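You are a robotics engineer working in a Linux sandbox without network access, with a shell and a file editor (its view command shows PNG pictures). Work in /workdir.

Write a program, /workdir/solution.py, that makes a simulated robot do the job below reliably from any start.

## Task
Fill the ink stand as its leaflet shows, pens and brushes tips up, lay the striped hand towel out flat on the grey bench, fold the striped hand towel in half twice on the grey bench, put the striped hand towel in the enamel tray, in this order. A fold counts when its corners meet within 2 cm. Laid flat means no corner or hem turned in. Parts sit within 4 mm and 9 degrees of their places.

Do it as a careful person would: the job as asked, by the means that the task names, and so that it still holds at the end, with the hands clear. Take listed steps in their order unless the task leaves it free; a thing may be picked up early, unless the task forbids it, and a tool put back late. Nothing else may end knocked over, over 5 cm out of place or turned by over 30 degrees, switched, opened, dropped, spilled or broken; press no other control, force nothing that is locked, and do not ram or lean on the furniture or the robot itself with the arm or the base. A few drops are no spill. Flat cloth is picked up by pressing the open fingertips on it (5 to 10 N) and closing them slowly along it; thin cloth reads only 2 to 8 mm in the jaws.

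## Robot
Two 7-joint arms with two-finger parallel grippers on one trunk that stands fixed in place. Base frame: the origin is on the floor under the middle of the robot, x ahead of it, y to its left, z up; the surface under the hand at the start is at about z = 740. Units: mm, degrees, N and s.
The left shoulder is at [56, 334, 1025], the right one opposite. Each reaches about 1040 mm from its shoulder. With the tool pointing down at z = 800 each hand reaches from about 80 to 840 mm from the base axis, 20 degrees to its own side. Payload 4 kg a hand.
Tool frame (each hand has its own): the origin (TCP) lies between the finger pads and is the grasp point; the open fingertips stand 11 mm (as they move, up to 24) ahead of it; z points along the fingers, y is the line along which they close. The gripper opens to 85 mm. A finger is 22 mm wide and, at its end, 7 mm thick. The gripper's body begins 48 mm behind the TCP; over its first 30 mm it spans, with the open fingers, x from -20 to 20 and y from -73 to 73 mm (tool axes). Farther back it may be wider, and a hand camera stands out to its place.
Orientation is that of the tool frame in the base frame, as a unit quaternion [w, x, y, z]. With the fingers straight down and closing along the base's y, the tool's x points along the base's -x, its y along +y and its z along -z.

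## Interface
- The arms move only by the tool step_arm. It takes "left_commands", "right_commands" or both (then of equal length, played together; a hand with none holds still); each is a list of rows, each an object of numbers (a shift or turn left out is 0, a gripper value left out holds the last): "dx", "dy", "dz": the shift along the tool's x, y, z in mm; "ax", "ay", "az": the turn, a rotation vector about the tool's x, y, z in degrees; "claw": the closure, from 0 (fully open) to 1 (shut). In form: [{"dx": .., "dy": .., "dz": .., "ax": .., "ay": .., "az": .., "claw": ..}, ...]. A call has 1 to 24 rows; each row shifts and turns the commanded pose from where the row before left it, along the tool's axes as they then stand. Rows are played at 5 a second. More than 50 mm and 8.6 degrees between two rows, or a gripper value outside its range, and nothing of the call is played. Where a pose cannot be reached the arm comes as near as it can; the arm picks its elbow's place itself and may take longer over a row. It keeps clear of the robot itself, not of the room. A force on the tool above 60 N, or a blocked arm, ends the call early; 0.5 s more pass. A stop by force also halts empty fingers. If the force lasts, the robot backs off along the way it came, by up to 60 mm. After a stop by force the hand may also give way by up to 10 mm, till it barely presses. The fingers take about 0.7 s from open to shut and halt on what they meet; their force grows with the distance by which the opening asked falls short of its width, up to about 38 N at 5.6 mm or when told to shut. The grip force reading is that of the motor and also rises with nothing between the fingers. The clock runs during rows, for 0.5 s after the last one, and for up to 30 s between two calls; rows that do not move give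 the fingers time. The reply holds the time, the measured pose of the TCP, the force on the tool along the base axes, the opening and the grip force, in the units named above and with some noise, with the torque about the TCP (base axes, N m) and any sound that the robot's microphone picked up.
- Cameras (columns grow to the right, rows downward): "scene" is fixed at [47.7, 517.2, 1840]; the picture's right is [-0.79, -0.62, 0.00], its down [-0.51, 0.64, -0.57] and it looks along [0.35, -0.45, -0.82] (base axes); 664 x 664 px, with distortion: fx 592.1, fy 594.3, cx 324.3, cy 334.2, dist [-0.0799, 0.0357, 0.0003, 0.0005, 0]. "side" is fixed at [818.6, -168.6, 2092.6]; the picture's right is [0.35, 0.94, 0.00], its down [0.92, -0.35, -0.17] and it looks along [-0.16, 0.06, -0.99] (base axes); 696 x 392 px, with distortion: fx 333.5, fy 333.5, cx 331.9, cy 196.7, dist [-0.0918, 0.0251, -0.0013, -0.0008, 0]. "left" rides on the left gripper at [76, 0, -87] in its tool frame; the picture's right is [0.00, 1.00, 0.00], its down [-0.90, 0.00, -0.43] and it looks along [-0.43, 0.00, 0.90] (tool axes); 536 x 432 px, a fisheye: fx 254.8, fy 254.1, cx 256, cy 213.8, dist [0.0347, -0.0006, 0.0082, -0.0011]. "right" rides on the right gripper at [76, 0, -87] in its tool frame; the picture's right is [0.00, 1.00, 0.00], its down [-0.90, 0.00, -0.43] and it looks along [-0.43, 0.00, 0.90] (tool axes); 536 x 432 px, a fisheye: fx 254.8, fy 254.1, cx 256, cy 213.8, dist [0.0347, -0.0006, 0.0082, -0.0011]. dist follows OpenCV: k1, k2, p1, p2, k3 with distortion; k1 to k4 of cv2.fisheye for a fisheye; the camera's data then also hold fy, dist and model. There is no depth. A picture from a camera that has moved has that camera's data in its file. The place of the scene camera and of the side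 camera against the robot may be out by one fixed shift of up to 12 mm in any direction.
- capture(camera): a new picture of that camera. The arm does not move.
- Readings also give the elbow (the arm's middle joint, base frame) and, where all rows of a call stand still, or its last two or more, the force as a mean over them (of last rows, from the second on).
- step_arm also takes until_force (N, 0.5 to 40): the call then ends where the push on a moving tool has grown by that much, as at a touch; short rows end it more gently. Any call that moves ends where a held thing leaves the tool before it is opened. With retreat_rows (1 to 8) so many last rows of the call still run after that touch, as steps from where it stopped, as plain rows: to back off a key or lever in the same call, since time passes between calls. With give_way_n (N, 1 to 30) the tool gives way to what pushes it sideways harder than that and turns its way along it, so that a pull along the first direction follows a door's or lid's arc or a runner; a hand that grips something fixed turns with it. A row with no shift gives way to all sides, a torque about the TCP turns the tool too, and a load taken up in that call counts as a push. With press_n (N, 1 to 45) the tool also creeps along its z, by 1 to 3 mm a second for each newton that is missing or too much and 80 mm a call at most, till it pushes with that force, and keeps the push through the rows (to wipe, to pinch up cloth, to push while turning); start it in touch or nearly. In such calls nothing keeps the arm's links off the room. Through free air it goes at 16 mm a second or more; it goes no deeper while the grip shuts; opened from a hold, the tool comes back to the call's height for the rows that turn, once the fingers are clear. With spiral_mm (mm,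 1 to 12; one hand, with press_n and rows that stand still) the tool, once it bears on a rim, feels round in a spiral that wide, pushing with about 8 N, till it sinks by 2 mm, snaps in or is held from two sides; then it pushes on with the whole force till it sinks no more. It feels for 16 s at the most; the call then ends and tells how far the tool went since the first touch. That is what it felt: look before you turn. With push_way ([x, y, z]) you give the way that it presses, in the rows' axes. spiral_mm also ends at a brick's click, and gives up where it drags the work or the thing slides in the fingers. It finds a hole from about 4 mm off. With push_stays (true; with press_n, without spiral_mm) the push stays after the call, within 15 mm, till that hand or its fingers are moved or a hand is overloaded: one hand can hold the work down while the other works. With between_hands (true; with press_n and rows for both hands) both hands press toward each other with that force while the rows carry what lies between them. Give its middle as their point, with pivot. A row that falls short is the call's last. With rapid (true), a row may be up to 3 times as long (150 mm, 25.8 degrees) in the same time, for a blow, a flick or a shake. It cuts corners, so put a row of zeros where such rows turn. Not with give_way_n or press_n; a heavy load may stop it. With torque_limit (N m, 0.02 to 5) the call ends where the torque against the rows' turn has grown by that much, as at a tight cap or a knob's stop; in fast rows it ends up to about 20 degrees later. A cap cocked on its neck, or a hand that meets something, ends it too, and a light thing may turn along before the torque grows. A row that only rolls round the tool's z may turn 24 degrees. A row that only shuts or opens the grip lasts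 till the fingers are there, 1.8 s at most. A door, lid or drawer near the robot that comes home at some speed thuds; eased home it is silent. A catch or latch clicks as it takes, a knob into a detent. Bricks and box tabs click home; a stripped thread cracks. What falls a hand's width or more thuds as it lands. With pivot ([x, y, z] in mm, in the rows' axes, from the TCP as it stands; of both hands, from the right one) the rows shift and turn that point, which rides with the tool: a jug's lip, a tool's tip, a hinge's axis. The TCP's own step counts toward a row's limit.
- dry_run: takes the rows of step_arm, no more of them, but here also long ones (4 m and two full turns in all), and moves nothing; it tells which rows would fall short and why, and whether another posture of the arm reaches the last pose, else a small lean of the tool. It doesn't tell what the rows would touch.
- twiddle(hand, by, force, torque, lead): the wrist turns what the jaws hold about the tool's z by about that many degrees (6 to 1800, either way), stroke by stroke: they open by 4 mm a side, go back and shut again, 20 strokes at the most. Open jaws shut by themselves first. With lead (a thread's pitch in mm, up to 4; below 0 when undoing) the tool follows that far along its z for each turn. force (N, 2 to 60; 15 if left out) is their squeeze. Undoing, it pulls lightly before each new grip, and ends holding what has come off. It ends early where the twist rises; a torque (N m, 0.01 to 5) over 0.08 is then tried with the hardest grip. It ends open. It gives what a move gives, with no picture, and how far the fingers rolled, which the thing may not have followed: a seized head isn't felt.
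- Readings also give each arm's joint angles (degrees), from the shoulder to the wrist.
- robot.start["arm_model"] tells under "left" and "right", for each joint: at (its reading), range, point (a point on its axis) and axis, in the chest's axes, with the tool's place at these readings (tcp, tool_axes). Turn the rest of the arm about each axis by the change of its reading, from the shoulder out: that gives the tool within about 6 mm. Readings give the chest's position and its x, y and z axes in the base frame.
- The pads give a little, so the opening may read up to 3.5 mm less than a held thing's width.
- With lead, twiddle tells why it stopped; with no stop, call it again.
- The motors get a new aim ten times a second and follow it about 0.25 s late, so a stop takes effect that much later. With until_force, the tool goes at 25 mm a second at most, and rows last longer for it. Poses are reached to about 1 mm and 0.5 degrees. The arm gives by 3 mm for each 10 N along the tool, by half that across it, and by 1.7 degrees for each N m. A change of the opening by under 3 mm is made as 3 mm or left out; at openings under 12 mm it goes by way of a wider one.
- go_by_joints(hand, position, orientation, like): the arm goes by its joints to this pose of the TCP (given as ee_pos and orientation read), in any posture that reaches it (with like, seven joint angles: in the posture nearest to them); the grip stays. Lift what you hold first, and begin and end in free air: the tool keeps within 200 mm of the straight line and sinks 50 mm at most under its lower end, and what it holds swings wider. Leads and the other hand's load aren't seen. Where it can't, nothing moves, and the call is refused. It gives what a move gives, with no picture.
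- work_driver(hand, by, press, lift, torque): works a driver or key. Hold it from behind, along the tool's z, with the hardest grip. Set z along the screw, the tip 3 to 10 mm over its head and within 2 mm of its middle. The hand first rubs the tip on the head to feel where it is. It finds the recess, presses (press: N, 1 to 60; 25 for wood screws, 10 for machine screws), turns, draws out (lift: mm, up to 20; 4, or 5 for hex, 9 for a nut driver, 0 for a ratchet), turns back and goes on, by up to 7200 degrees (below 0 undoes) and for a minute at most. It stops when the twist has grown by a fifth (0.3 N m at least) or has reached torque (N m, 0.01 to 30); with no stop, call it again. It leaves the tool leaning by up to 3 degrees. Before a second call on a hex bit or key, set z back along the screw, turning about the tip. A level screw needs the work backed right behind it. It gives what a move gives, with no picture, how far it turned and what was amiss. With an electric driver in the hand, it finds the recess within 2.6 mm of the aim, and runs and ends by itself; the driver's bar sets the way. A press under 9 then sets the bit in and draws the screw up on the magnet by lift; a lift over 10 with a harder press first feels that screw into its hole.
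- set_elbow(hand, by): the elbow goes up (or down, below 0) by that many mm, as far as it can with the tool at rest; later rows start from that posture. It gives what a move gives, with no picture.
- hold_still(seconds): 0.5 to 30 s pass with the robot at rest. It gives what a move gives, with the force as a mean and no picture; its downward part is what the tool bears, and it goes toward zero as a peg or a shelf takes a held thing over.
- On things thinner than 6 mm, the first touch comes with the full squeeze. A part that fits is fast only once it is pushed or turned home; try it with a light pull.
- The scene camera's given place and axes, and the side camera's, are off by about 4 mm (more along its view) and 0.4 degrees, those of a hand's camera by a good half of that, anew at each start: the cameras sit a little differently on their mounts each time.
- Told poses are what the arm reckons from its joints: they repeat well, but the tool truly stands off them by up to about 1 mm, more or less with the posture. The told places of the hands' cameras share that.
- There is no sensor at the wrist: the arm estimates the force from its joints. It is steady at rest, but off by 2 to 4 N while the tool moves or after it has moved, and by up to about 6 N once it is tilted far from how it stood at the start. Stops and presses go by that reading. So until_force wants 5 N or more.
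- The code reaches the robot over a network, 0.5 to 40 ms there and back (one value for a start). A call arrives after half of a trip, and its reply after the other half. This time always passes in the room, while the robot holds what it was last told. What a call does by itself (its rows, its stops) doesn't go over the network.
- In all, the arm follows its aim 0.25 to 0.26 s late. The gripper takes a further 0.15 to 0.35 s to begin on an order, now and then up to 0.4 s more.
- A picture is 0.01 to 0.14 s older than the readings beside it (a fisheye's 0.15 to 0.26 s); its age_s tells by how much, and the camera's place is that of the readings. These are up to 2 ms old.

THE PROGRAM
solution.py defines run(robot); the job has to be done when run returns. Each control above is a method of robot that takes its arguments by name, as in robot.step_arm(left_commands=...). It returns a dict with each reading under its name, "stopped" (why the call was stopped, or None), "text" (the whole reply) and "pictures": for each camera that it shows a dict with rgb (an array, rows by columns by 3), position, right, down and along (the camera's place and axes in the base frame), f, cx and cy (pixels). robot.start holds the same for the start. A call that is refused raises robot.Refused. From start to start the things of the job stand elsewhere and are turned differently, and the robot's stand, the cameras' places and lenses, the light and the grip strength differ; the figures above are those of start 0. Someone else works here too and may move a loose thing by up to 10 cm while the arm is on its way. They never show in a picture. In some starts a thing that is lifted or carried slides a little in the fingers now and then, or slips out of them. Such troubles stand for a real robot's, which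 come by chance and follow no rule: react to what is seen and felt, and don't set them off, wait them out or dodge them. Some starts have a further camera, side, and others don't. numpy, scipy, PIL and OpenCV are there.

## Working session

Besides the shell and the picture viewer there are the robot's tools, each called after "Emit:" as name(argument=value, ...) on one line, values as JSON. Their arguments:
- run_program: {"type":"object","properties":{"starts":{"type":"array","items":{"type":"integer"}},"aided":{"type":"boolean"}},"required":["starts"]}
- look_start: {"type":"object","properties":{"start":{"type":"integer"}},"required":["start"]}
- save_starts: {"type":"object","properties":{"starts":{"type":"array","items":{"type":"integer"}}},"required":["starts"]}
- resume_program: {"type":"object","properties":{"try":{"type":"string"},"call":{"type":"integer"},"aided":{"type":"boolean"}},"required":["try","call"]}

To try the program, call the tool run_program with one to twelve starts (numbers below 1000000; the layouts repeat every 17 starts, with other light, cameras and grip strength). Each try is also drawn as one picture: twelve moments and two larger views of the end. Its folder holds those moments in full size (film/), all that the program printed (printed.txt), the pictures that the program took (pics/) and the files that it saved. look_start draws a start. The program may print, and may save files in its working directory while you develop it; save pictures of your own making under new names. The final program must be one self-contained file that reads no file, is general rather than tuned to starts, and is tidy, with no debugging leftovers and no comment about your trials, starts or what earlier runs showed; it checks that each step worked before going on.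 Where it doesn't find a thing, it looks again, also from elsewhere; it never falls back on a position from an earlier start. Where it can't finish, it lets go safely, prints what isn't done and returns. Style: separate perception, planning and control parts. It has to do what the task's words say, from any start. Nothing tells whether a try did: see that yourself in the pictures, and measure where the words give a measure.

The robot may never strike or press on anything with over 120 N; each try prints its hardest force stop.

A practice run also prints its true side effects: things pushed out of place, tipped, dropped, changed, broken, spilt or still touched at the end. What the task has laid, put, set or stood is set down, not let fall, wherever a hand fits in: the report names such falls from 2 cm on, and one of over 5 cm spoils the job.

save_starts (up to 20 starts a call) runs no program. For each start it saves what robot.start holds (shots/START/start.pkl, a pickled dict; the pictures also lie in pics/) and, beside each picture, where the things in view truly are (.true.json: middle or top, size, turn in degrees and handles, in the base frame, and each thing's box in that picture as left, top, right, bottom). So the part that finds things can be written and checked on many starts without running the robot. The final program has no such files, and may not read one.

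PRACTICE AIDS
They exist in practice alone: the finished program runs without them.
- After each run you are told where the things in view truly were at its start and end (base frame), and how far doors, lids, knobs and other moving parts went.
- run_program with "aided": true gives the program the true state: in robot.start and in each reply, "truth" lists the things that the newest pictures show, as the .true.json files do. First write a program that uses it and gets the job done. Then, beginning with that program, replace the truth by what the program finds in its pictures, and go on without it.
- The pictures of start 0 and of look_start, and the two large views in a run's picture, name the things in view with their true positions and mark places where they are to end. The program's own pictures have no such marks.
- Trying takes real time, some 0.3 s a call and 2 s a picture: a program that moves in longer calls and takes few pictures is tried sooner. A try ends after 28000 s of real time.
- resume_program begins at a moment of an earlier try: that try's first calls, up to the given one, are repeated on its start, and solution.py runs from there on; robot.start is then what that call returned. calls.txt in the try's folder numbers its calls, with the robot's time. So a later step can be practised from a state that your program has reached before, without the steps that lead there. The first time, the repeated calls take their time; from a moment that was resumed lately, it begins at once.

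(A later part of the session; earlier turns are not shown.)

```bash
cd /workdir; cat src/c2_towel.py; cat src/e4_job.py; cat src/y6.py; cat src/y4.py; cat src/z_log.py; cat mk.sh
```

```text
# --------------------------------------------------------------------------------------
# Planning: the towel
# --------------------------------------------------------------------------------------

HEM_OPENING, HEM_DEPTH, HEM_OFFSET = 44.0, 27.0, 13.0
LONG_SPAN, HANGING = TOWEL_LENGTH - 2 * HEM_OFFSET, 200.0
PAST_EDGE, EDGE_CLEARANCE, EDGE_LEAN = 10.0, 45.0, 32.0
RIDGE_OPENING, PACKET_OPENING = 78.0, 56.0
TENT_HEIGHT = 0.0


def tip_pose(point, facing, lean=(0.0, 0.0)):
    """The tool pose that has the closed fingertips at a point."""
    axes = tool_axes(facing, lean)
    return Pose(np.asarray(point, float) - axes[:, 2] * FINGER_REACH, axes)


def tip_of(pose):
    return pose.place(UP * FINGER_REACH)


def first_in_reach(hand, poses):
    return next((pose for pose in poses if reachable(hand, pose, 180.0)), poses[-1])


def flat_place(relief, scene):
    """The frame of the open towel on the bench, x along its stripes, with the most room for it and the fingers."""
    shares = np.linspace(-0.5, 0.5, 15)
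    sides = [(grid([-0.5], shares), 9.0), (grid([0.5], shares), 30.0), (grid(shares, [-0.5, 0.5]), 14.0)]
    rim = np.vstack([points for points, _ in sides]) * [TOWEL_WIDTH, TOWEL_LENGTH]
    wanted = np.concatenate([np.full(len(points), room) for points, room in sides])
    middles = grid(scene.front + TOWEL_WIDTH / 2 + np.arange(4.0, 90.0, 3.0), scene.stand.point[1] + np.arange(-150.0, 200.0, 4.0))
    best = None
    for yaw in np.arange(-16.0, 16.1, 2.0):
        spare = relief.plan.values(relief.room, middles[:, None] + rim @ turn_z(yaw)[:2, :2].T) - wanted
        scores = -np.log(np.exp(-spare / 6.0).sum(1)) * 6.0 - 0.15 * abs(yaw)
        if best is None or scores.max() > best[0]:
            best = scores.max(), level_frame(middles[scores.argmax()], BENCH_Z, yaw)
    return best[1]


@dataclass
class Hold:
    """A pinch on the towel: where the tool presses, and how it shifts while the jaws close."""
    hand: str
    tool: Pose
    opening: float
    shift: np.ndarray
    camera_inward: bool = True
    corner: Corner = None
    tilt: float = 0.0
    layered: bool = False
    thickness: tuple = (0.5, 20.0)

    def again(self, opening):
        """A pinch at the place where this one's jaws met."""
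        return replace(self, tool=self.tool.shifted(at(self.shift, 0.0)), opening=opening, shift=np.zeros(2))

    def pose(self, frame, x, y, height, lean=(0.0, 0.0)):
        """The tool over a point of a frame with its jaws closing along x; y, also of the lean, is towards the hand's own side."""
        side = SIDE[self.hand]
        axes = frame.axes @ turn([0.0, lean[0], 0.0]) @ tool_axes(-90.0 * side * (1.0 if self.camera_inward else -1.0), (0.0, side * (lean[1] + self.tilt)))
        return Pose(frame.place([x, y * side, height]) - axes[:, 2] * FINGER_REACH, axes)

    def near_pose(self, frame, x, y, height, lean=0.0):
        """Close to the robot the wrist has to lean ahead: as little as will do."""
        poses = [self.pose(frame, x, y, height, (more, 0.0)) for more in np.arange(lean, max(lean, 44.0) + 1.0, 2.0)]
        return next((pose for pose in poses if reachable(self.hand, pose.shifted([-6.0, 0.0, 0.0]), 180.0)), poses[-1])


def pinch_pose(hand, point, facing, opening, relief, scene):
    """A tool with both open fingertips just over the ground, leaning only about the line of its jaws; None if there is none."""
    floor = scene.floor_under(point)
    for tilt in (0.0, 7.0, -7.0, 14.0, -14.0, 21.0, -21.0):
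        tool = tip_pose(at(point - way(facing) * 0.3 * tilt, floor + 5.0 + 0.2 * abs(tilt)), facing, way(facing) * tilt)
        fingers = tool.place(box_points((-4, -opening / 2 - 5, FINGER_REACH), (4, opening / 2 + 5, FINGER_REACH)))
        if reachable(hand, tool, 130.0) and fingers[:, 0].min() > scene.front and relief.clearance(tool, hand_points(opening + 2.0)) > 2.0:
            return tool
    return None


def corner_holds(hand, corner, relief, scene, other_way=False):
    """At a corner, closing across its long hem. Where little of it lies free, the outer finger sweeps it up from the bench."""
    depth, shift = (HEM_DEPTH, 0.0) if (corner.free > 46.0) != other_way else (HEM_DEPTH - 13.0, HEM_OPENING / 2)
    point, holds = corner.inside(HEM_OFFSET, depth), []
    for inward in (True, False):
        tool = pinch_pose(hand, point, heading(corner.long * (1.0 if inward else -1.0)), HEM_OPENING, relief, scene)
        if tool is not None:
            holds.append(Hold(hand, tool, HEM_OPENING, corner.short * shift, inward, corner))
    return holds


def plain_holds(hand, point, relief, scene):
    """From above on whatever lies there, with the jaws turned any way."""
    pointing = heading(at(point, 0.0) - shoulder(hand))
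    tools = [pinch_pose(hand, point, pointing + turned, HEM_OPENING, relief, scene) for turned in (0.0, 45.0, -45.0, 90.0, -90.0)]
    return [Hold(hand, tool, HEM_OPENING, np.zeros(2)) for tool in tools if tool is not None][:1]


def sliding_poses(hand, start, goal, facing, relief):
    """Closed fingertips over two points of the bench, turned alike and as near to `facing` as may be; None if there are none."""
    for lean in (0.0, 10.0, 20.0):
        for turned in (0.0, 45.0, -45.0, 90.0, -90.0, 135.0, -135.0, 180.0):
            poses = [tip_pose(at(point, BENCH_Z + 6.0), facing + turned, (lean, 0.0)) for point in (start, goal)]
            if all(reachable(hand, pose, 130.0) and relief.clearance(pose, hand_points(0.0)) > 2.0 for pose in poses):
                return poses
    return None


def hands_apart(first, second):
    """The least distance between two hands at these tool poses."""
    points = hand_points(HEM_OPENING)
    return float(np.linalg.norm(first.place(points)[:, None] - second.place(points), axis=-1).min())


def raise_route(hold, place, tool):
    """Up from where the tool is, till the towel hangs free from one hand."""
    start = place.local(tip_of(tool))
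    return [hold.pose(place, 0.4 * start[0], 0.5 * start[1] * SIDE[hold.hand], 230.0, (0.0, 10.0)),
            hold.pose(place, -5.0, -190.0, 465.0, (0.0, 30.0))]


def draw_route(hold, place):
    """Down towards the hand's own side, so that the towel trails out on the bench."""
    return [hold.pose(place, -5.0, -170.0, 400.0, (0.0, 30.0)), hold.pose(place, 10.0, 255.0, 62.0, (0.0, 10.0))]


def hang_pose(hold, place, span):
    return hold.pose(place, -20.0, span / 2, 285.0, (12.0, 0.0))


def drag_way(start, end, length):
    """Distances and heights for the hands: down till what hangs from them lands at `start`, then round it towards `end`."""
    arc = [way(angle) * length * [np.sign(end - start), 1.0] + [start, 0.0] for angle in (90.0, 68.0, 48.0, 28.0)]
    return [(start, length + 40.0), *arc]


def diagonal_route(hold, place, span, away):
    """Lay what hangs between the hands on the bench and draw it out, going away from the robot or towards it."""
    start, end = (-TOWEL_WIDTH / 2 - 20.0, 100.0) if away else (TOWEL_WIDTH / 2, -100.0)
    steps = [*drag_way(start, end, 150.0 if span > LONG_SPAN + 35.0 else HANGING), (end, 36.0)]
    return [hold.near_pose(place, x, span / 2, height, 6.0) for x, height in steps]


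def edge_route(hold, edge, span):
    """From the far side to just beyond the bench's front edge; the last pose but one is a place to look from."""
    start = TOWEL_WIDTH + 10.0
    return [*(hold.near_pose(edge, x, span / 2, height, 5.0) for x, height in drag_way(start, 0.0, HANGING)), hold.near_pose(edge, -PAST_EDGE, span / 2, 14.0)]


def second_places(anchor, held, diagonal_end, corners, tips):
    """Where the other end of the held long hem may be: corners, then mere tips, the likeliest first.

    Failing that the far end will do, unless the towel has just been laid down by that diagonal.
    """
    def beyond(point):
        return distance(point, held) > TOWEL_LENGTH + 4.0

    def fits(corner):
        return distance(corner.point, held) > 265.0 if anchor is None else corner.striped != anchor.striped and distance(corner.point, held) > 180.0

    corners = [corner for corner in corners if corner.score > 0.5 and corner.height < 16.0 and fits(corner)]
    corners.sort(key=lambda corner: beyond(corner.point) - corner_merit(corner))
    tips = [tip for tip in tips if distance(tip, held) > 220.0]
    if diagonal_end is None:
        return corners, sorted(tips, key=lambda tip: -distance(tip, held))[:2]
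    across = way(heading(diagonal_end - held) + 90.0)

    def aside(point):
        return abs((point - held[:2]) @ across)

    return ([corner for corner in corners if aside(corner.point) > 70.0 and not beyond(corner.point)],
            sorted((tip for tip in tips if aside(tip) > 70.0), key=lambda tip: -aside(tip))[:2])


def hem_to_lay_anew(cloth, frame, found, better):
    """The ends of the better long hem of an open towel, or of the worse. One that is turned in is taken where the hem begins."""
    far, near = (((x, 1) in found) + ((x, -1) in found) for x in (1, -1))
    x, ends = 1 if far == near or (far > near) == better else -1, []
    for y in (1, -1):
        end = corner_of(frame, x, y)
        along = next((along for along in np.arange(0.0, 48.0, 4.0) if cloth.covered(end.inside(along + np.array([[-3.0], [10.0]]), 5.0)) == 1.0), 48.0)
        end.point, end.striped = found[x, y].point if (x, y) in found else end.inside(along, 0.0), y > 0
        ends.append(end)
    return ends


@dataclass
class Drape:
    """How to lift the towel by a crease and lay it down again, drawn out along the x of `end`.

    `start` and `end` are frames with their origin between the hands, which are `span` apart along y; `ridge` stands
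    between the fingers and `length` hangs below them. The lower hem is sunk by `sink` beyond an `edge` and drawn over it, so that it cannot tuck under.
    """
    start: Pose
    end: Pose
    span: float
    ridge: float
    length: float
    lean: float
    edge: Pose
    sink: float

    OPENING = 22.0

    def low(self, hold):
        """The height of the fingertips' middle when the lower one is just over the ground."""
        return 4.0 + (self.OPENING / 2 + 7.0) * np.sin(np.radians(self.lean)) + 0.1 * abs(hold.tilt)

    def lift_route(self, hold):
        """Up till the towel hangs free, and round to beyond the edge."""
        shift, swing = self.edge.place([-EDGE_CLEARANCE, 0.0, 0.0]) - self.start.point, wrap(self.edge.yaw - self.start.yaw)
        return [hold.pose(level_frame(self.start.point + shift * share, self.edge.point[2], self.start.yaw + swing * share),
                          0.0, self.span / 2, self.length + 42.0, (EDGE_LEAN * share, 0.0)) for share in np.linspace(0.0, 1.0, 9)]

    def lay_route(self, hold):
        half, low, radius = self.span / 2, self.low(hold), self.length - self.sink
        arc = [(-EDGE_CLEARANCE, radius), (0.0, radius), *(way(angle) * radius for angle in (60.0, 35.0))]
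        ending = [(-20.0, low + 14.0, self.lean), (0.0, low, self.lean)]
        return [*(hold.pose(self.edge, x, half, height, (EDGE_LEAN, 0.0)) for x, height in arc),
                *(hold.pose(self.end, x, half, height, (lean, 0.0)) for x, height, lean in ending)]

    def route(self, hold):
        return self.lift_route(hold) + self.lay_route(hold)

    def retreat(self, hold):
        """Off the cloth along the fingers without lifting it, then up."""
        lean = self.lean
        ahead, up = np.sin(np.radians(lean)) * (22.0 + self.ridge), np.cos(np.radians(lean)) * 24.0
        return [hold.pose(self.end, ahead, self.span / 2, self.low(hold) + up, (0.8 * lean, 0.0)),
                hold.pose(self.end, 1.2 * ahead, self.span / 2, self.low(hold) + 75.0, (0.5 * lean, 0.0))]

    def spare(self, holds, relief):
        """The room that the hands have at the end, in mm; far below 0 if it is out of reach."""
        body = hand_points(self.OPENING)
        body = body[body[:, 2] < 0.0]
        return min(relief.clearance(pose, body) if reachable(hold.hand, pose, 135.0) else -500.0
                   for hold in holds for pose in self.lay_route(hold)[4:] + self.retreat(hold))


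def best_drape(plans, holds, relief):
    """The first of these plans that leaves the hands room, or else the least cramped."""
    return max(plans, key=lambda plan: min(6.0, plan.spare(holds, relief)))


def crease_holds(crease, span, layered, relief):
    """Both hands on a crease that is to be, the left at its near end, with their wrists tilted clear of each other and of things.

    Two layers need a taller ridge; the thickness in the left hand's jaws tells whether both are in it.
    """
    opening = RIDGE_OPENING if layered else HEM_OPENING
    body = hand_points(opening)
    body = body[body[:, 2] < 0.0]

    def hold_at(hand, tilt):
        hold = Hold(hand, None, opening, np.zeros(2), hand == "left", None, tilt, layered)
        hold.tool = hold.pose(crease, 0.0, span / 2, 5.0 + 0.1 * abs(tilt), (-1.0 * layered, 0.0))
        if layered and hand == "left":
            hold.thickness = (3.0, 8.9)
        return hold

    def merit(holds):
        room = min(relief.clearance(hold.tool, body) if reachable(hold.hand, hold.tool) else -500.0 for hold in holds)
        return min(room, hands_apart(*(hold.tool for hold in holds)) - 18.0, 8.0) - 0.05 * sum(abs(hold.tilt) for hold in holds)

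    return max(([hold_at("left", left), hold_at("right", right)] for left in (0.0, 7.0, 14.0, 21.0) for right in (0.0, 7.0, -7.0, -14.0)), key=merit)


def middle_crease(frame, shift, swing):
    """The frame of a crease along the x of the towel's frame, shifted and swung a little; its own x points across it."""
    return level_frame(frame.place(at(shift, 0.0)), BENCH_Z, frame.yaw + 90.0 + swing)


def packet_hold(packet):
    """On the middle of the folded towel's right end: one finger rests on it, the other sweeps all layers up from the bench."""
    outward, tilt = -packet.frame.axes[:2, 1], 4.5
    point = packet.frame.point[:2] + outward * (packet.breadth / 2 + 5.0 - PACKET_OPENING / 2)
    tools = [tip_pose(at(point, BENCH_Z + 10.0), packet.frame.yaw, outward * tilt + packet.frame.axes[:2, 0] * lean) for lean in (0.0, 4.0, 8.0, 12.0)]
    return Hold("right", first_in_reach("right", tools), PACKET_OPENING, -outward * PACKET_OPENING / 2, layered=True)


def tray_route(hold, tray):
    """Draw the folded towel over the tray's left side and across it, the hand turning with what trails behind it.

    It stays low, for hanging free the towel would curl up.
    """
    start = tip_of(hold.tool)[:2] + hold.shift
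    frame = level_frame(tray.point, BENCH_Z, wrap(tray.yaw, 180.0))
    before, over, end = (frame.place([-10.0, y, 0.0])[:2] for y in (125.0, 15.0, -52.0))
    ahead = start - unit(hold.shift) * 20.0
    stations = np.array([[*ahead, 55.0, 8.0], [*before, 82.0, 15.0], [*over, 72.0, 10.0], [*end, 34.0, 0.0], [*end, 16.0, 0.0]])
    tail, route = start + unit(hold.shift) * 70.0, []
    for index in np.r_[np.linspace(0.0, 3.0, 13), 4.0]:
        x, y, height, lean = (np.interp(index, range(5), column) for column in stations.T)
        behind = unit(tail - [x, y])
        tail = [x, y] + behind * 70.0
        route.append(first_in_reach("right", [tip_pose([x, y, BENCH_Z + height], heading(behind) - 90.0, behind * lean + [more, 0.0])
                                              for more in (0.0, 5.0, 10.0)]))
    return route


def put_towel_away(worker):
    """Lay the towel out, fold it and put it in the tray. After a fold that went wrong it is laid out anew."""
    work = TowelWork(worker)
    for spread in (13.0, 13.0, 14.0, 15.0, 16.0, 17.0, 18.0):
        if Folder(work).run(Spreader(work).run(), spread):
            return
        note("again")
        work.give_up_holds()
    raise Unfinished("the towel does not lie folded in the tray")


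def run(robot):
    worker = Worker(robot)
    filler = StandFiller(worker)
    steps = [("fill the ink stand", filler.run),
             ("lay out the towel, fold it twice and put it in the tray", lambda: put_towel_away(worker)),
             ("see that the ink stand is still filled", filler.fill)]
    try:
        worker.survey()
        while steps:
            steps[0][1]()
            del steps[0]
    except (Unfinished, robot.Refused) as trouble:
        print(f"Stopped, {trouble}. Not done: " + "; ".join(name for name, _ in steps) + ".")
    worker.stand_back()
LIMIT=1000
def run(robot):
    global SPY
    SPY=robot=Spy(robot); W=robot.worker=Worker(robot); filler=StandFiller(W); W.survey()
    for name,step in (('STAND',filler.run),('TOWEL',lambda:put_towel_away(W)),('CHECK',filler.fill),('PARK',W.stand_back)):
        try: step(); log('*',name,'DONE t%.0f'%SPY.last['t'])
        except Unfinished as e: log('*',name,'UNFINISHED',e)
        except TimeoutError: log('* LIMIT'); break
        except Exception:
            import traceback; log('* CRASH', traceback.format_exc())
LIMIT=400
def run(robot):
    global SPY, TENT_HEIGHT
    SPY=robot=Spy(robot); W=robot.worker=Worker(robot)
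    TENT_HEIGHT = 28.0 if START in (29,80,151,134,15,66) else 0.0; log('* V tent', TENT_HEIGHT)
    try:
        work=TowelWork(W); W.scene.seated=set(PARTS); work.settle(); log('* place',work.place.point,work.place.yaw,W.scene.front)
        for _ in range(3):
            flat=Spreader(work).run(); log('* FLAT')
            if Folder(work).run(flat, 18.0): log('* DONE'); break
            log('* REDO'); work.give_up_holds()
    except Unfinished as e: log('* UNFINISHED',e)
    except TimeoutError: log('* LIMIT')
    except Exception:
        import traceback; log('* CRASH', traceback.format_exc())
import sys as _sys, os as _os, re as _re, pickle as _pickle, time as _time
np.set_printoptions(precision=1, suppress=True, linewidth=220)
_logf = open('log.txt', 'w', buffering=1)
_print = print
def log(*a): _print(*a, file=_logf)
try: RUN, START = [int(a) for a in _re.findall(r'\d+', _os.path.basename(_os.getcwd()))[:2]]
except Exception: RUN = START = 0
LIMIT = 700
class Spy:
    def __init__(s, robot):
        if 'arm_model' not in robot.start: robot.start.update({k: v for k, v in _pickle.load(open('/workdir/shots/%d/start.pkl' % (START % 17), 'rb')).items() if k in ('arm_model',)})
        s.r = robot; s.start = robot.start; s.Refused = robot.Refused; s.n = 0; s.T = {}; s.last = robot.start; s.note(robot.start); s.t0 = _time.time()
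    def note(s, o):
        for t in o.get('truth') or []: s.T[t['name']] = t
    def step_arm(s, **k):
        if s.last['t'] - s.start['t'] > LIMIT: raise TimeoutError('limit')
        o = s.r.step_arm(**k); s.n += 1; s.note(o); s.last = o
        opt = {a: (np.round(np.asarray(b, float), 2).tolist()) for a, b in k.items() if not a.endswith('_commands')}
        for h in HANDS:
            if h + '_commands' in k:
                ex = [l[:110] for l in o['text'].split('\n') if ('out of reach' in l or 'first touch' in l or 'sound' in l or 'short' in l or 'clear of' in l)]
                el = o[h + '_elbow']; s.wall = s.T['grey bench']['top'][1] - 590 if 'grey bench' in s.T else -9999
                if 'passed its' in (o['stopped'] or '') or 'block' in (o['stopped'] or ''): ex.append('STOP %s %s %s' % (np.array(o[h + '_joint angles']), el, o['stopped']))
                if el[2] < 1000 or el[1] < s.wall + 130: ex.append('ELBOW %s' % el)
                log('  #%d t%.0f %s' % (s.n, o['t'], h[0].upper()), len(k[h + '_commands']), np.array(o[h + '_ee_pos']), 'w%.1f g%.0f' % (o[h + '_gripper_width'], o[h + '_grasp_force']), 'F', np.array(o[h + '_wrist_force']), opt or '', (o['stopped'] or '')[8:90], *ex)
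        return o
    def capture(s, camera):
        o = s.r.capture(camera=camera); s.n += 1; s.note(o)
        rec = {k: v for k, v in s.last.items() if k.endswith(('_pos', '_orientation', '_width', 'angles'))}
        rec['truth'] = o.get('truth'); rec['tag'] = _sys._getframe(3).f_code.co_name + '<' + _sys._getframe(4).f_code.co_name; W = getattr(s, 'worker', None)
        if W and camera in HANDS: rec['mount'] = W.mount_error[camera]; rec['bench'] = W.bench_tone[camera]
        _pickle.dump(rec, open('cap%03d.pkl' % s.n, 'wb'))
        log('  #%d cap' % s.n, camera, rec['tag'], 'wall %.0f' % (_time.time() - s.t0))
        return o
    def __getattr__(s, n):
        f = getattr(s.r, n)
        def g(**k):
            try: o = f(**k)
            except s.Refused as e: log('* REFUSED', n, str(e)[:300]); raise
            s.n += 1; s.note(o); s.last = {**s.last, **o}
            if n != 'hold_still': log('  #%d t%.0f' % (s.n, o.get('t', 0)), n, k.get('hand'), np.array(k.get('like', [])), np.array(o.get('%s_joint angles' % k.get('hand'), [])), o.get('stopped'))
            return o
        return g

def note(what, *a):
    T = SPY.T; out = []; part = None
    if sys_caller() in ('TowelWork', 'Spreader', 'Folder'): return towel_note(what, *a)
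    for x in a:
        if isinstance(x, Part): part = x; out.append(x.colour)
        elif isinstance(x, Pose):
            t = T.get(part.name if part else 'ink stand')
            c = x.place(UP * part.shape.height / 2) if part else x.point - UP * 13
            out.append('%s yaw %.1f tilt %.0f' % (c, x.yaw, tilt_of(x)))
            if t: out.append('ERR %s %.1f' % (c - t['centre'], wrap(x.yaw - t['yaw'], 90)))
        elif isinstance(x, np.ndarray): out.append(np.array2string(x, precision=2))
        elif isinstance(x, float): out.append('%.2f' % x)
        else: out.append(x)
    if what == 'examine': out.append('c%.2f' % getattr(fit_part, 'miss', 0))
    if part and what in ('touch', 'spiral', 'seated', 'not seated', 'sight') and part.name in T and 'ink stand' in T:
        t, st = T[part.name], T['ink stand']; F = level_frame(st['centre'], SEAT_Z + part.shape.height / 2, st['yaw'] + 90)
        out.append('TRUE off %s yaw %d tilt %d stand %s %s' % (F.local(t['centre']) - at(part.seat, 0), t['yaw'] - st['yaw'], t['tilt'], st['centre'][:2], st['yaw']))
    log('*', what, *out)

def sys_caller(): return type(_sys._getframe(2).f_locals.get('self')).__name__
def towel_note(what, *a):
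    t = SPY.T.get('striped hand towel', {}); c = np.array(t.get('own_corners', np.zeros((4, 3))), float); out = []
    for x in a:
        if isinstance(x, Cloth):
            out.append('area %.2f' % (x.area / TOWEL_LENGTH / TOWEL_WIDTH)); cl = x
        elif isinstance(x, list) and x and isinstance(x[0], Corner):
            for k in x[:5]:
                d = np.linalg.norm(c[:, :2] - k.point, axis=1); i = d.argmin()
                if k.score > 0.4: out.append('%s%.2f h%.0f f%.0f %s' % ('S' if k.striped else 'C', k.score, k.height, k.free, 'c%d:%.0f' % (i, d[i]) if d[i] < 25 else 'FALSE'))
        elif isinstance(x, Pose): out.append('%s %.1f' % (x.point[:2], x.yaw))
        elif isinstance(x, float): out.append('%.1f' % x)
        elif what == 'open' and isinstance(x, list): out.append(' '.join(''.join('+' if q > 0 else '-' for q in k) for k in x))
        else: out.append(x)
    if what == 'wings': out.append('true %s' % np.linalg.norm(c[:, :2] - a[2], axis=1).astype(int))
    if what in ('inspect', 'fold seen', 'trail', 'wings'):
        im = draw_cloth(cl, a[2] if what == 'inspect' else [], c); cv2.imwrite('i%03d.jpg' % SPY.n, im[..., ::-1])
    if what.startswith('fold'): out.append('meet %s' % np.array([np.linalg.norm(c[i] - c[j]) for i, j in ((0, 3), (1, 2), (0, 1), (2, 3), (0, 2), (1, 3))]).astype(int))
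    if what in ('open', 'slid') or what == 'fold plan': out.append('diag %d' % (np.linalg.norm(c[0] - c[2]) - np.linalg.norm(c[1] - c[3])))
    if what.startswith('fold s') or what == 'fold dragged': out.append('y %s' % c[:, 1].astype(int))
    if what in ('released', 'slid') or what.startswith('fold'): out.append('x %s' % (c[:, 0] - SPY.worker.scene.front).astype(int))
    if what == 'took':
        out.append('lay %s %s' % ((c[0] - c[1]).astype(int), (c[3] - c[2]).astype(int)))
        for h in a[0]:
            d = np.linalg.norm(c - tip_of(SPY.worker.hands.pose(h)), axis=1); out.append('%s->c%d:%.0f' % (h[0], d.argmin(), d.min()))
    log('*', '#%d t%.0f' % (SPY.n, SPY.last['t']), what, *out, '| open', t.get('lies_open'), 'top %.0f' % (t.get('top_z', 0) - 740), 'z', (c[:, 2] - 740).astype(int))
def draw_cloth(C, corners, truth):
    t = C.plan.tones; g = t[..., 0] - (t[..., 1] + t[..., 2]) / 3
    im = np.ascontiguousarray(np.uint8(np.clip(np.exp(np.stack([g + t[..., 1], g, g + t[..., 2]], -1)) * 125, 0, 255))); P = C.plan; q = lambda p: tuple(int(round(a)) for a in P.cells(p))
    for p in C.outline()[::3]: im[q(p)[1], q(p)[0]] = (255, 255, 0)
    corners = [c for c in corners if c.score > 0.4]
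    for c in corners:
        col = (255, 0, 0) if c.striped else (0, 200, 0)
        cv2.line(im, q(c.point), q(c.point + c.long * 40), col, 1); cv2.line(im, q(c.point), q(c.point + c.short * 20), col, 1)
    for i, p in enumerate(truth): cv2.circle(im, q(C.view.on_level(C.view.project(np.array(p)), P.z)), 5, [(255, 0, 0), (0, 160, 0), (255, 0, 255), (0, 0, 0)][i], 2)
    im = np.ascontiguousarray(im[::-1, ::-1]); H, W = im.shape[:2]
    for c in corners: u, v = q(c.point); cv2.putText(im, '%d h%d' % (c.score * 100, c.height), (W - u + 5, H - v - 5), 0, 0.55, (255, 255, 0), 1)
    im = np.ascontiguousarray(im[40:-40, 60:-60]); cv2.putText(im, '%d #%d' % (START, SPY.n), (5, 20), 0, 0.7, (255, 255, 255), 2)
    return im
#!/bin/bash
cd /workdir; o="src/a_head.py $(ls src/[bc][0-9]*.py) src/d_hands.py $(ls src/e[0-9]*.py)"; for f in "$@"; do o="$o src/$f.py"; done; cat $o > solution.py; python3 -m py_compile solution.py
```

```bash
cd /workdir; cat src/b4_towel.py
```

```text
# --------------------------------------------------------------------------------------
# Perception: the towel
# --------------------------------------------------------------------------------------

TOWEL_LENGTH, TOWEL_WIDTH = 354.0, 256.0
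STRIPE_PERIOD, STRIPE_WIDTH = 44.4, 8.0
CLOTH_Z = BENCH_Z + 1.5
SIDES = ((1, 1), (1, -1), (-1, 1), (-1, -1))


@dataclass
class Corner:
    """A corner of the towel with the ways of its two hems. Stripes run along the short hem; at one end one lies on it."""
    point: np.ndarray
    long: np.ndarray
    short: np.ndarray
    striped: bool
    score: float
    height: float = 0.0
    free: float = 0.0

    def inside(self, along_long, along_short):
        return self.point + self.long * along_long + self.short * along_short


def grid(first, second):
    return np.stack(np.meshgrid(first, second), -1).reshape(-1, 2).astype(float)


class Cloth:
    """The towel as it shows in one view, seen from above at the level where it lies."""

    def __init__(self, view, scene, middle, level=CLOTH_Z, tray=False):
        self.view = view
        self.plan = plan = Plan([view], middle - [240.0, 330.0], middle + [240.0, 330.0], level, 1.0)
        light, red, blue = np.moveaxis(plan.tones, -1, 0)
        self.stripe = np.clip((blue - red - 0.08) / 0.3, 0.0, 1.0) * (red < 0.0) * (blue + red < 0.2)
        cream = np.maximum((red - blue - 0.03) / 0.08, (light - 0.06) / 0.14) * (red < 0.14) * (blue > -0.17) * (light > -0.7)
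        self.cover = np.clip(np.maximum(cream, 2.0 * self.stripe), 0.0, 1.0)
        other = ~plan.seen | (plan.xy[..., 0] < scene.front - 14.0)
        if scene.tray is not None and not tray:
            other |= plan.inside(footprint(scene.tray, TRAY_SIZE + 16.0))
        if scene.stand is not None:
            other |= plan.inside(footprint(scene.stand, STAND_SIZE + 2.0))
        other |= scene.resample(scene.behind, plan)
        cloth = opened(closed((self.cover > 0.5) & ~other, 3), 3)
        pieces = blobs(cloth & grown(cloth & (plan.xy[..., 0] > scene.front + 8.0), 23), 2500)
        self.mask = max(pieces, key=lambda piece: self.stripe[piece].sum(), default=np.zeros_like(other))
        self.mask = ndimage.binary_fill_holes(self.mask)
        self.cover = np.where(shrunk(self.mask, 3), 1.0, self.cover * grown(self.mask, 4)).astype(np.float32)
        self.hidden = grown(other, 2)
        self.at_edge = plan.area(self.mask & (plan.xy[..., 0] < scene.front + 9.0)) > 200.0

    @property
    def area(self):
        return self.plan.area(self.mask)

    def covered(self, points):
        """The share of these points that the towel covers, of those that are in view."""
        seen = self.plan.values(~self.hidden, points) > 0.5
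        return float((self.plan.values(self.mask, points)[seen] > 0.5).sum() / max(1, seen.sum()))

    def stripes(self):
        return opened((self.stripe > 0.6) & self.mask, 1)

    def trail(self, tip, side):
        """How far from a hand at `tip` the stripes run on away from the robot: the least of those strips on its inner side that are in view."""
        ahead, inward = ((self.plan.xy[self.stripes()] - tip) * [1.0, -side]).T
        strips = [middle for middle in (45.0, 90.0, 135.0) if self.plan.values(~self.hidden, tip + [130.0, -side * (middle + 20.0)]) > 0.5]
        return min(ahead[np.abs(inward - middle) < 26.0].max(initial=0.0) for middle in strips or [45.0])

    def reach(self, point, headings):
        """How far the towel runs on from a point: the least for these headings."""
        steps = np.arange(0.0, 160.0, 0.5)
        return min(steps[self.plan.values(self.cover, point + steps[:, None] * way(angle)) > 0.5].max(initial=0.0) for angle in headings)

    def outline(self):
        contours, _ = cv2.findContours(self.mask.astype(np.uint8), cv2.RETR_EXTERNAL, cv2.CHAIN_APPROX_NONE)
        return self.plan.points(max(contours, key=len)[:, 0]) if contours else np.zeros((0, 2))

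    def stripe_heading(self):
        """The way the stripes run, from -90 to 90, and how well they agree on it, from 0 to 1."""
        along_x, along_y = np.gradient(cv2.GaussianBlur(self.stripe.astype(np.float32), (0, 0), 2.0))
        doubled = ((along_x + 1j * along_y) ** 2)[shrunk(self.mask, 8)]
        return wrap(np.degrees(np.angle(doubled.sum())) / 2 + 90.0, 180.0), abs(doubled.sum()) / (abs(doubled).sum() + 1e-9)

    def shear(self, frame):
        """By how many degrees the open towel's stripes stand off square to its long hems."""
        local = frame.local(np.c_[self.outline(), np.zeros(len(self.outline()))])
        hems = [local[(np.abs(local[:, 0] - side * TOWEL_WIDTH / 2) < 15.0) & (np.abs(local[:, 1]) < TOWEL_LENGTH / 2 - 25.0)] for side in (1, -1)]
        slopes = [np.polyfit(hem[:, 1], hem[:, 0], 1)[0] for hem in hems if len(hem) > 200]
        return float(self.stripe_heading()[0] - frame.yaw + np.degrees(np.mean(slopes))) if slopes else 0.0

    def tips(self):
        """Points a little inside the ends that stick out farthest, and last the middle."""
        core = self.plan.xy[shrunk(self.mask, 13)]
        if len(core) == 0:
            return []
        middle, tips = core.mean(0), []
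        ends = [core[np.argmax(core @ way(angle))] for angle in range(0, 360, 15)]
        for end in sorted(ends, key=lambda end: -distance(end, middle)):
            if all(distance(end, tip) > 50.0 for tip in tips):
                tips.append(end)
        return tips + [core[np.linalg.norm(core - middle, axis=1).argmin()]]

    def corner_scores(self, points, longs, shorts, striped):
        """How well bare bench, cloth and stripes lie around each of these would-be corners, from 0 to 1."""
        def mean(image, offsets):
            return self.plan.values(image, points[:, None] + offsets[:, :1] * longs[:, None] + offsets[:, 1:] * shorts[:, None]).mean(1)

        along, across = np.arange(2.0, 31.0, 4.0), np.arange(4.0, 27.0, 5.0)
        first = 0.0 if striped else STRIPE_PERIOD - STRIPE_WIDTH
        bare = 1.0 - np.maximum(self.cover, 0.5 * self.hidden)
        score = mean(bare, grid(along, [-2.5, -6.0])) * mean(bare, grid([-2.5, -6.0], along))
        score *= mean(self.cover, grid(along, [2.0, 5.0])) * mean(self.cover, grid([2.0, 5.0], along))
        score *= 1.0 - mean(self.stripe, grid(np.arange(13.0 if striped else 4.0, 31.0, 3.0), across))
        return score * (0.35 + 0.65 * mean(self.stripe, grid([first + 2.5, first + 5.5], across)))

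    def free_hem(self, corner):
        """How far from a corner its short hem runs along bare bench, with no other layer over it."""
        along = np.arange(6.0, 80.0, 2.0)
        first = 0.0 if corner.striped else STRIPE_PERIOD - STRIPE_WIDTH

        def most(image, offsets):
            return np.max([self.plan.values(image, corner.inside(offset, along[:, None])) for offset in offsets], 0)

        clear = (most(1.0 - self.cover, (-4.0, -8.0, -12.0)) > 0.5) & (most(self.stripe, first + np.arange(-6.0, 15.0, 3.0)) > 0.4)
        return float(along[np.argmin(np.r_[clear[:-1], False])])

    def best_corner(self, point, inward, reach, swing, kinds):
        """The likeliest corner near a point, with its bisector near the heading `inward`."""
        best = None
        for step, turn_step in ((2.0, 5.0), (0.7, 1.7)):
            steps, angles = np.arange(-reach, reach + 0.1, step), inward + np.arange(-swing, swing + 0.1, turn_step)
            points = np.repeat(point + grid(steps, steps), len(angles), 0)
            angles = np.tile(angles, len(steps) ** 2)
            for striped, sense in kinds:
                longs, shorts = way(angles - 45.0 * sense).T, way(angles + 45.0 * sense).T
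                scores = self.corner_scores(points, longs, shorts, striped)
                index = scores.argmax()
                if best is None or scores[index] > best.score:
                    best = Corner(points[index], longs[index], shorts[index], striped, float(scores[index]))
            point, inward, reach, swing, kinds = best.point, heading(best.long + best.short), 1.4, 3.4, [kind_of(best)]
        return best

    def corners(self, least=0.25):
        """The corners that lie free on the bench, the clearest first."""
        outline, found = self.outline(), []
        if len(outline) < 64:
            return found
        before, after = np.roll(outline, 16, 0) - outline, np.roll(outline, -16, 0) - outline
        bend = (before * after).sum(1) / (np.linalg.norm(before, axis=1) * np.linalg.norm(after, axis=1) + 1e-6)
        convex = self.plan.values(self.mask, outline + (before + after) / 4) > 0.5
        for index in np.flatnonzero((bend > -0.62) & (bend == ndimage.maximum_filter1d(bend, 21, mode="wrap")) & convex):
            inward = heading(unit(before[index]) + unit(after[index]))
            corner = self.best_corner(outline[index] - way(inward), inward, 6.0, 20.0, [(striped, sense) for striped in (True, False) for sense in (1, -1)])
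            if corner.score > least and all(distance(corner.point, other.point) > 12.0 for other in found):
                found.append(corner)
        return sorted(found, key=lambda corner: -corner.score)


def kind_of(corner):
    return corner.striped, int(np.sign(wrap(heading(corner.short) - heading(corner.long))))


def seen_twice(first, second, corner):
    """The corner where two views agree on it: one that stands off the bench shows at different places in them."""
    near, far = first.view.camera.point, second.view.camera.point
    best = None
    for height in np.arange(0.0, 56.0, 5.0):
        point = near + (at(corner.point, CLOTH_Z) - near) * (1.0 - height / (near[2] - CLOTH_Z))
        shown = far + (point - far) * (far[2] - CLOTH_Z) / (far[2] - point[2])
        other = second.best_corner(shown[:2], heading(corner.long + corner.short), 2.0, 5.0, [kind_of(corner)])
        if best is None or other.score > best.score:
            best = other
    rays = np.array([near - at(corner.point, CLOTH_Z), far - at(best.point, CLOTH_Z)])
    slopes = rays[:, :2] / rays[:, 2:]
    height = float(np.clip((best.point - corner.point) @ (slopes[0] - slopes[1]) / (np.sum((slopes[0] - slopes[1]) ** 2) + 1e-4), 0.0, 60.0))
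    point = corner.point + slopes[0] * height if height > 15.0 else (corner.point + best.point) / 2
    return Corner(point, corner.long, corner.short, corner.striped, (corner.score + best.score) / 2, height, first.free_hem(corner))


def corner_of(frame, x, y):
    """The corner of an open towel on the side x, y (each 1 or -1) of its frame, which has x along the stripes."""
    point = frame.place([x * TOWEL_WIDTH / 2, y * TOWEL_LENGTH / 2, 0.0])[:2]
    return Corner(point, -y * frame.axes[:2, 1], -x * frame.axes[:2, 0], False, 1.0, 0.0, 78.0)


def rough_frame(cloth):
    """The frame of a towel that lies mostly open, from its stripes and its outline; None if it does not."""
    if cloth.area < 0.45 * TOWEL_LENGTH * TOWEL_WIDTH:
        return None
    yaw, agreement = cloth.stripe_heading()
    axes = turn_z(yaw)[:2, :2]
    low, high = np.percentile(cloth.plan.xy[cloth.mask] @ axes, (0.3, 99.7), axis=0)
    middle = axes @ [high[0] - TOWEL_WIDTH / 2 if cloth.at_edge else (low[0] + high[0]) / 2, (low[1] + high[1]) / 2]
    inside = grid(np.linspace(-0.48, 0.48, 20) * TOWEL_WIDTH, np.linspace(-0.48, 0.48, 28) * TOWEL_LENGTH)
    return level_frame(middle, BENCH_Z, yaw) if agreement > 0.85 and cloth.covered(middle + inside @ axes.T) > 0.86 else None


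def open_frame(cloth, corners):
    """If the towel lies mostly open: its frame, and by their sides those of its corners that lie out."""
    rough, found = rough_frame(cloth), {}
    if rough is None:
        return None, found
    for side in SIDES:
        near = [corner for corner in corners if corner.score > 0.5 and distance(corner.point, corner_of(rough, *side).point) < 24.0]
        if near and angle_between(near[0].long, corner_of(rough, *side).long) < 25.0:
            found[side] = near[0]
    if len(found) < 2:
        return rough, {}
    points, sides = np.array([corner.point for corner in found.values()]), np.array(list(found))

    def misses(guess):
        placed = guess[:2] + sides * [TOWEL_WIDTH / 2, TOWEL_LENGTH / 2] @ turn_z(guess[2])[:2, :2].T
        return np.r_[(placed - points).ravel(), guess[2] - rough.yaw]

    fit = least_squares(misses, [*rough.point[:2], rough.yaw], loss="soft_l1", f_scale=3.0)
    lengths = np.linalg.norm(fit.fun[:-1].reshape(-1, 2), axis=1)
    return level_frame(fit.x[:2], BENCH_Z, fit.x[2]), {side: corner for (side, corner), length in zip(found.items(), lengths) if length < 10.5}


def lies_flat(cloth, frame, found, curl):
    """Whether all corners lie out, none curled higher than `curl`, and the towel covers its frame up to the rim on all sides."""
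    if len(found) < 4 or max(corner.height for corner in found.values()) > curl:
        return False
    along = np.linspace(-1.0, 1.0, 30)
    rims = [grid([side], along) for side in (1, -1)] + [grid(along, [side]) for side in (1, -1)]
    return all(cloth.covered(frame.point[:2] + rim * [TOWEL_WIDTH / 2 - 11.0, TOWEL_LENGTH / 2 - 11.0] @ frame.axes[:2, :2].T) > 0.9 for rim in rims)


@dataclass
class Folded:
    """The outline of the folded towel: a frame with x across its long side, its size, and how much of that it fills."""
    cloth: Cloth
    frame: Pose
    breadth: float
    depth: float
    filled: float

    @classmethod
    def of(cls, cloth):
        if not cloth.mask.any():
            return None
        middle, angle, breadth, depth = cloth.plan.rectangle(cloth.mask)
        return cls(cloth, level_frame(middle, BENCH_Z, wrap(angle - 90.0, 180.0)), breadth, depth, cloth.area / (breadth * depth))

    def measures(self, size, spare):
        """Whether it has about this breadth and depth: layers that miss each other make it larger."""
        excess = np.array([self.breadth, self.depth]) - size
        return bool(((-20.0 < excess) & (excess < spare)).all() and self.filled > 0.86 and abs(self.frame.yaw) < 25.0)


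def corner_spread(cloth):
    """About how far the four corners of the twice folded towel, at its near left, lie apart.

    The top layer ends where its hem stripe ends, or where that of the layer below comes out. A layer that is too long hides a short one.
    """
    middle, axes = cloth.plan.xy[cloth.mask].mean(0), turn_z(cloth.stripe_heading()[0])[:2, :2]
    x, y = ((cloth.plan.xy[cloth.mask] - middle) @ axes).T
    left = np.percentile(y[np.abs(x) < 30.0], 99.5)
    near, far = np.percentile(x[np.abs(y - left + 21.0) < 14.0], (0.3, 99.7))
    pieces = [(cloth.plan.xy[piece] - middle) @ axes for piece in blobs(cloth.stripes(), 12)]
    pieces = [along for along in (piece[piece[:, 1] > left - 26.0, 0] for piece in pieces) if len(along) > 10]
    own = [along.min() for along in pieces if len(along) > 450 and np.ptp(along) > 70.0]
    below = [along.max() for along in pieces if along.min() < near + 12.0 and along.max() < near + 45.0]
    top = own[0] if own else max(below, default=near)
    lengthwise = max(top - near, 2.0 * (far - near - 2.0) - TOWEL_WIDTH)
    return float(np.hypot(lengthwise, np.ptp(y[np.abs(x - near - 33.0) < 12.0]) - TOWEL_LENGTH / 2))


def lies_in_tray(cloth, tray):
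    """Whether the stripes show inside the tray alone, on a patch the size of the folded towel."""
    stripes = cloth.stripes()
    if cloth.plan.area(stripes) < 2.0 * STRIPE_WIDTH * TOWEL_WIDTH / 2:
        return False
    _, _, length, width = cloth.plan.rectangle(stripes)
    outside = stripes & ~cloth.plan.inside(footprint(tray, TRAY_SIZE))
    return bool(cloth.plan.area(outside) < 60.0 and length < 190.0 and width < 150.0)


def clear_corners(corners):
    return [corner for corner in corners if corner.score > 0.55 and corner.height < 16.0]


def corner_merit(corner):
    """How sure a pinch there is to take this corner and nothing else."""
    return corner.score + min(corner.free, 50.0) / 100.0
```

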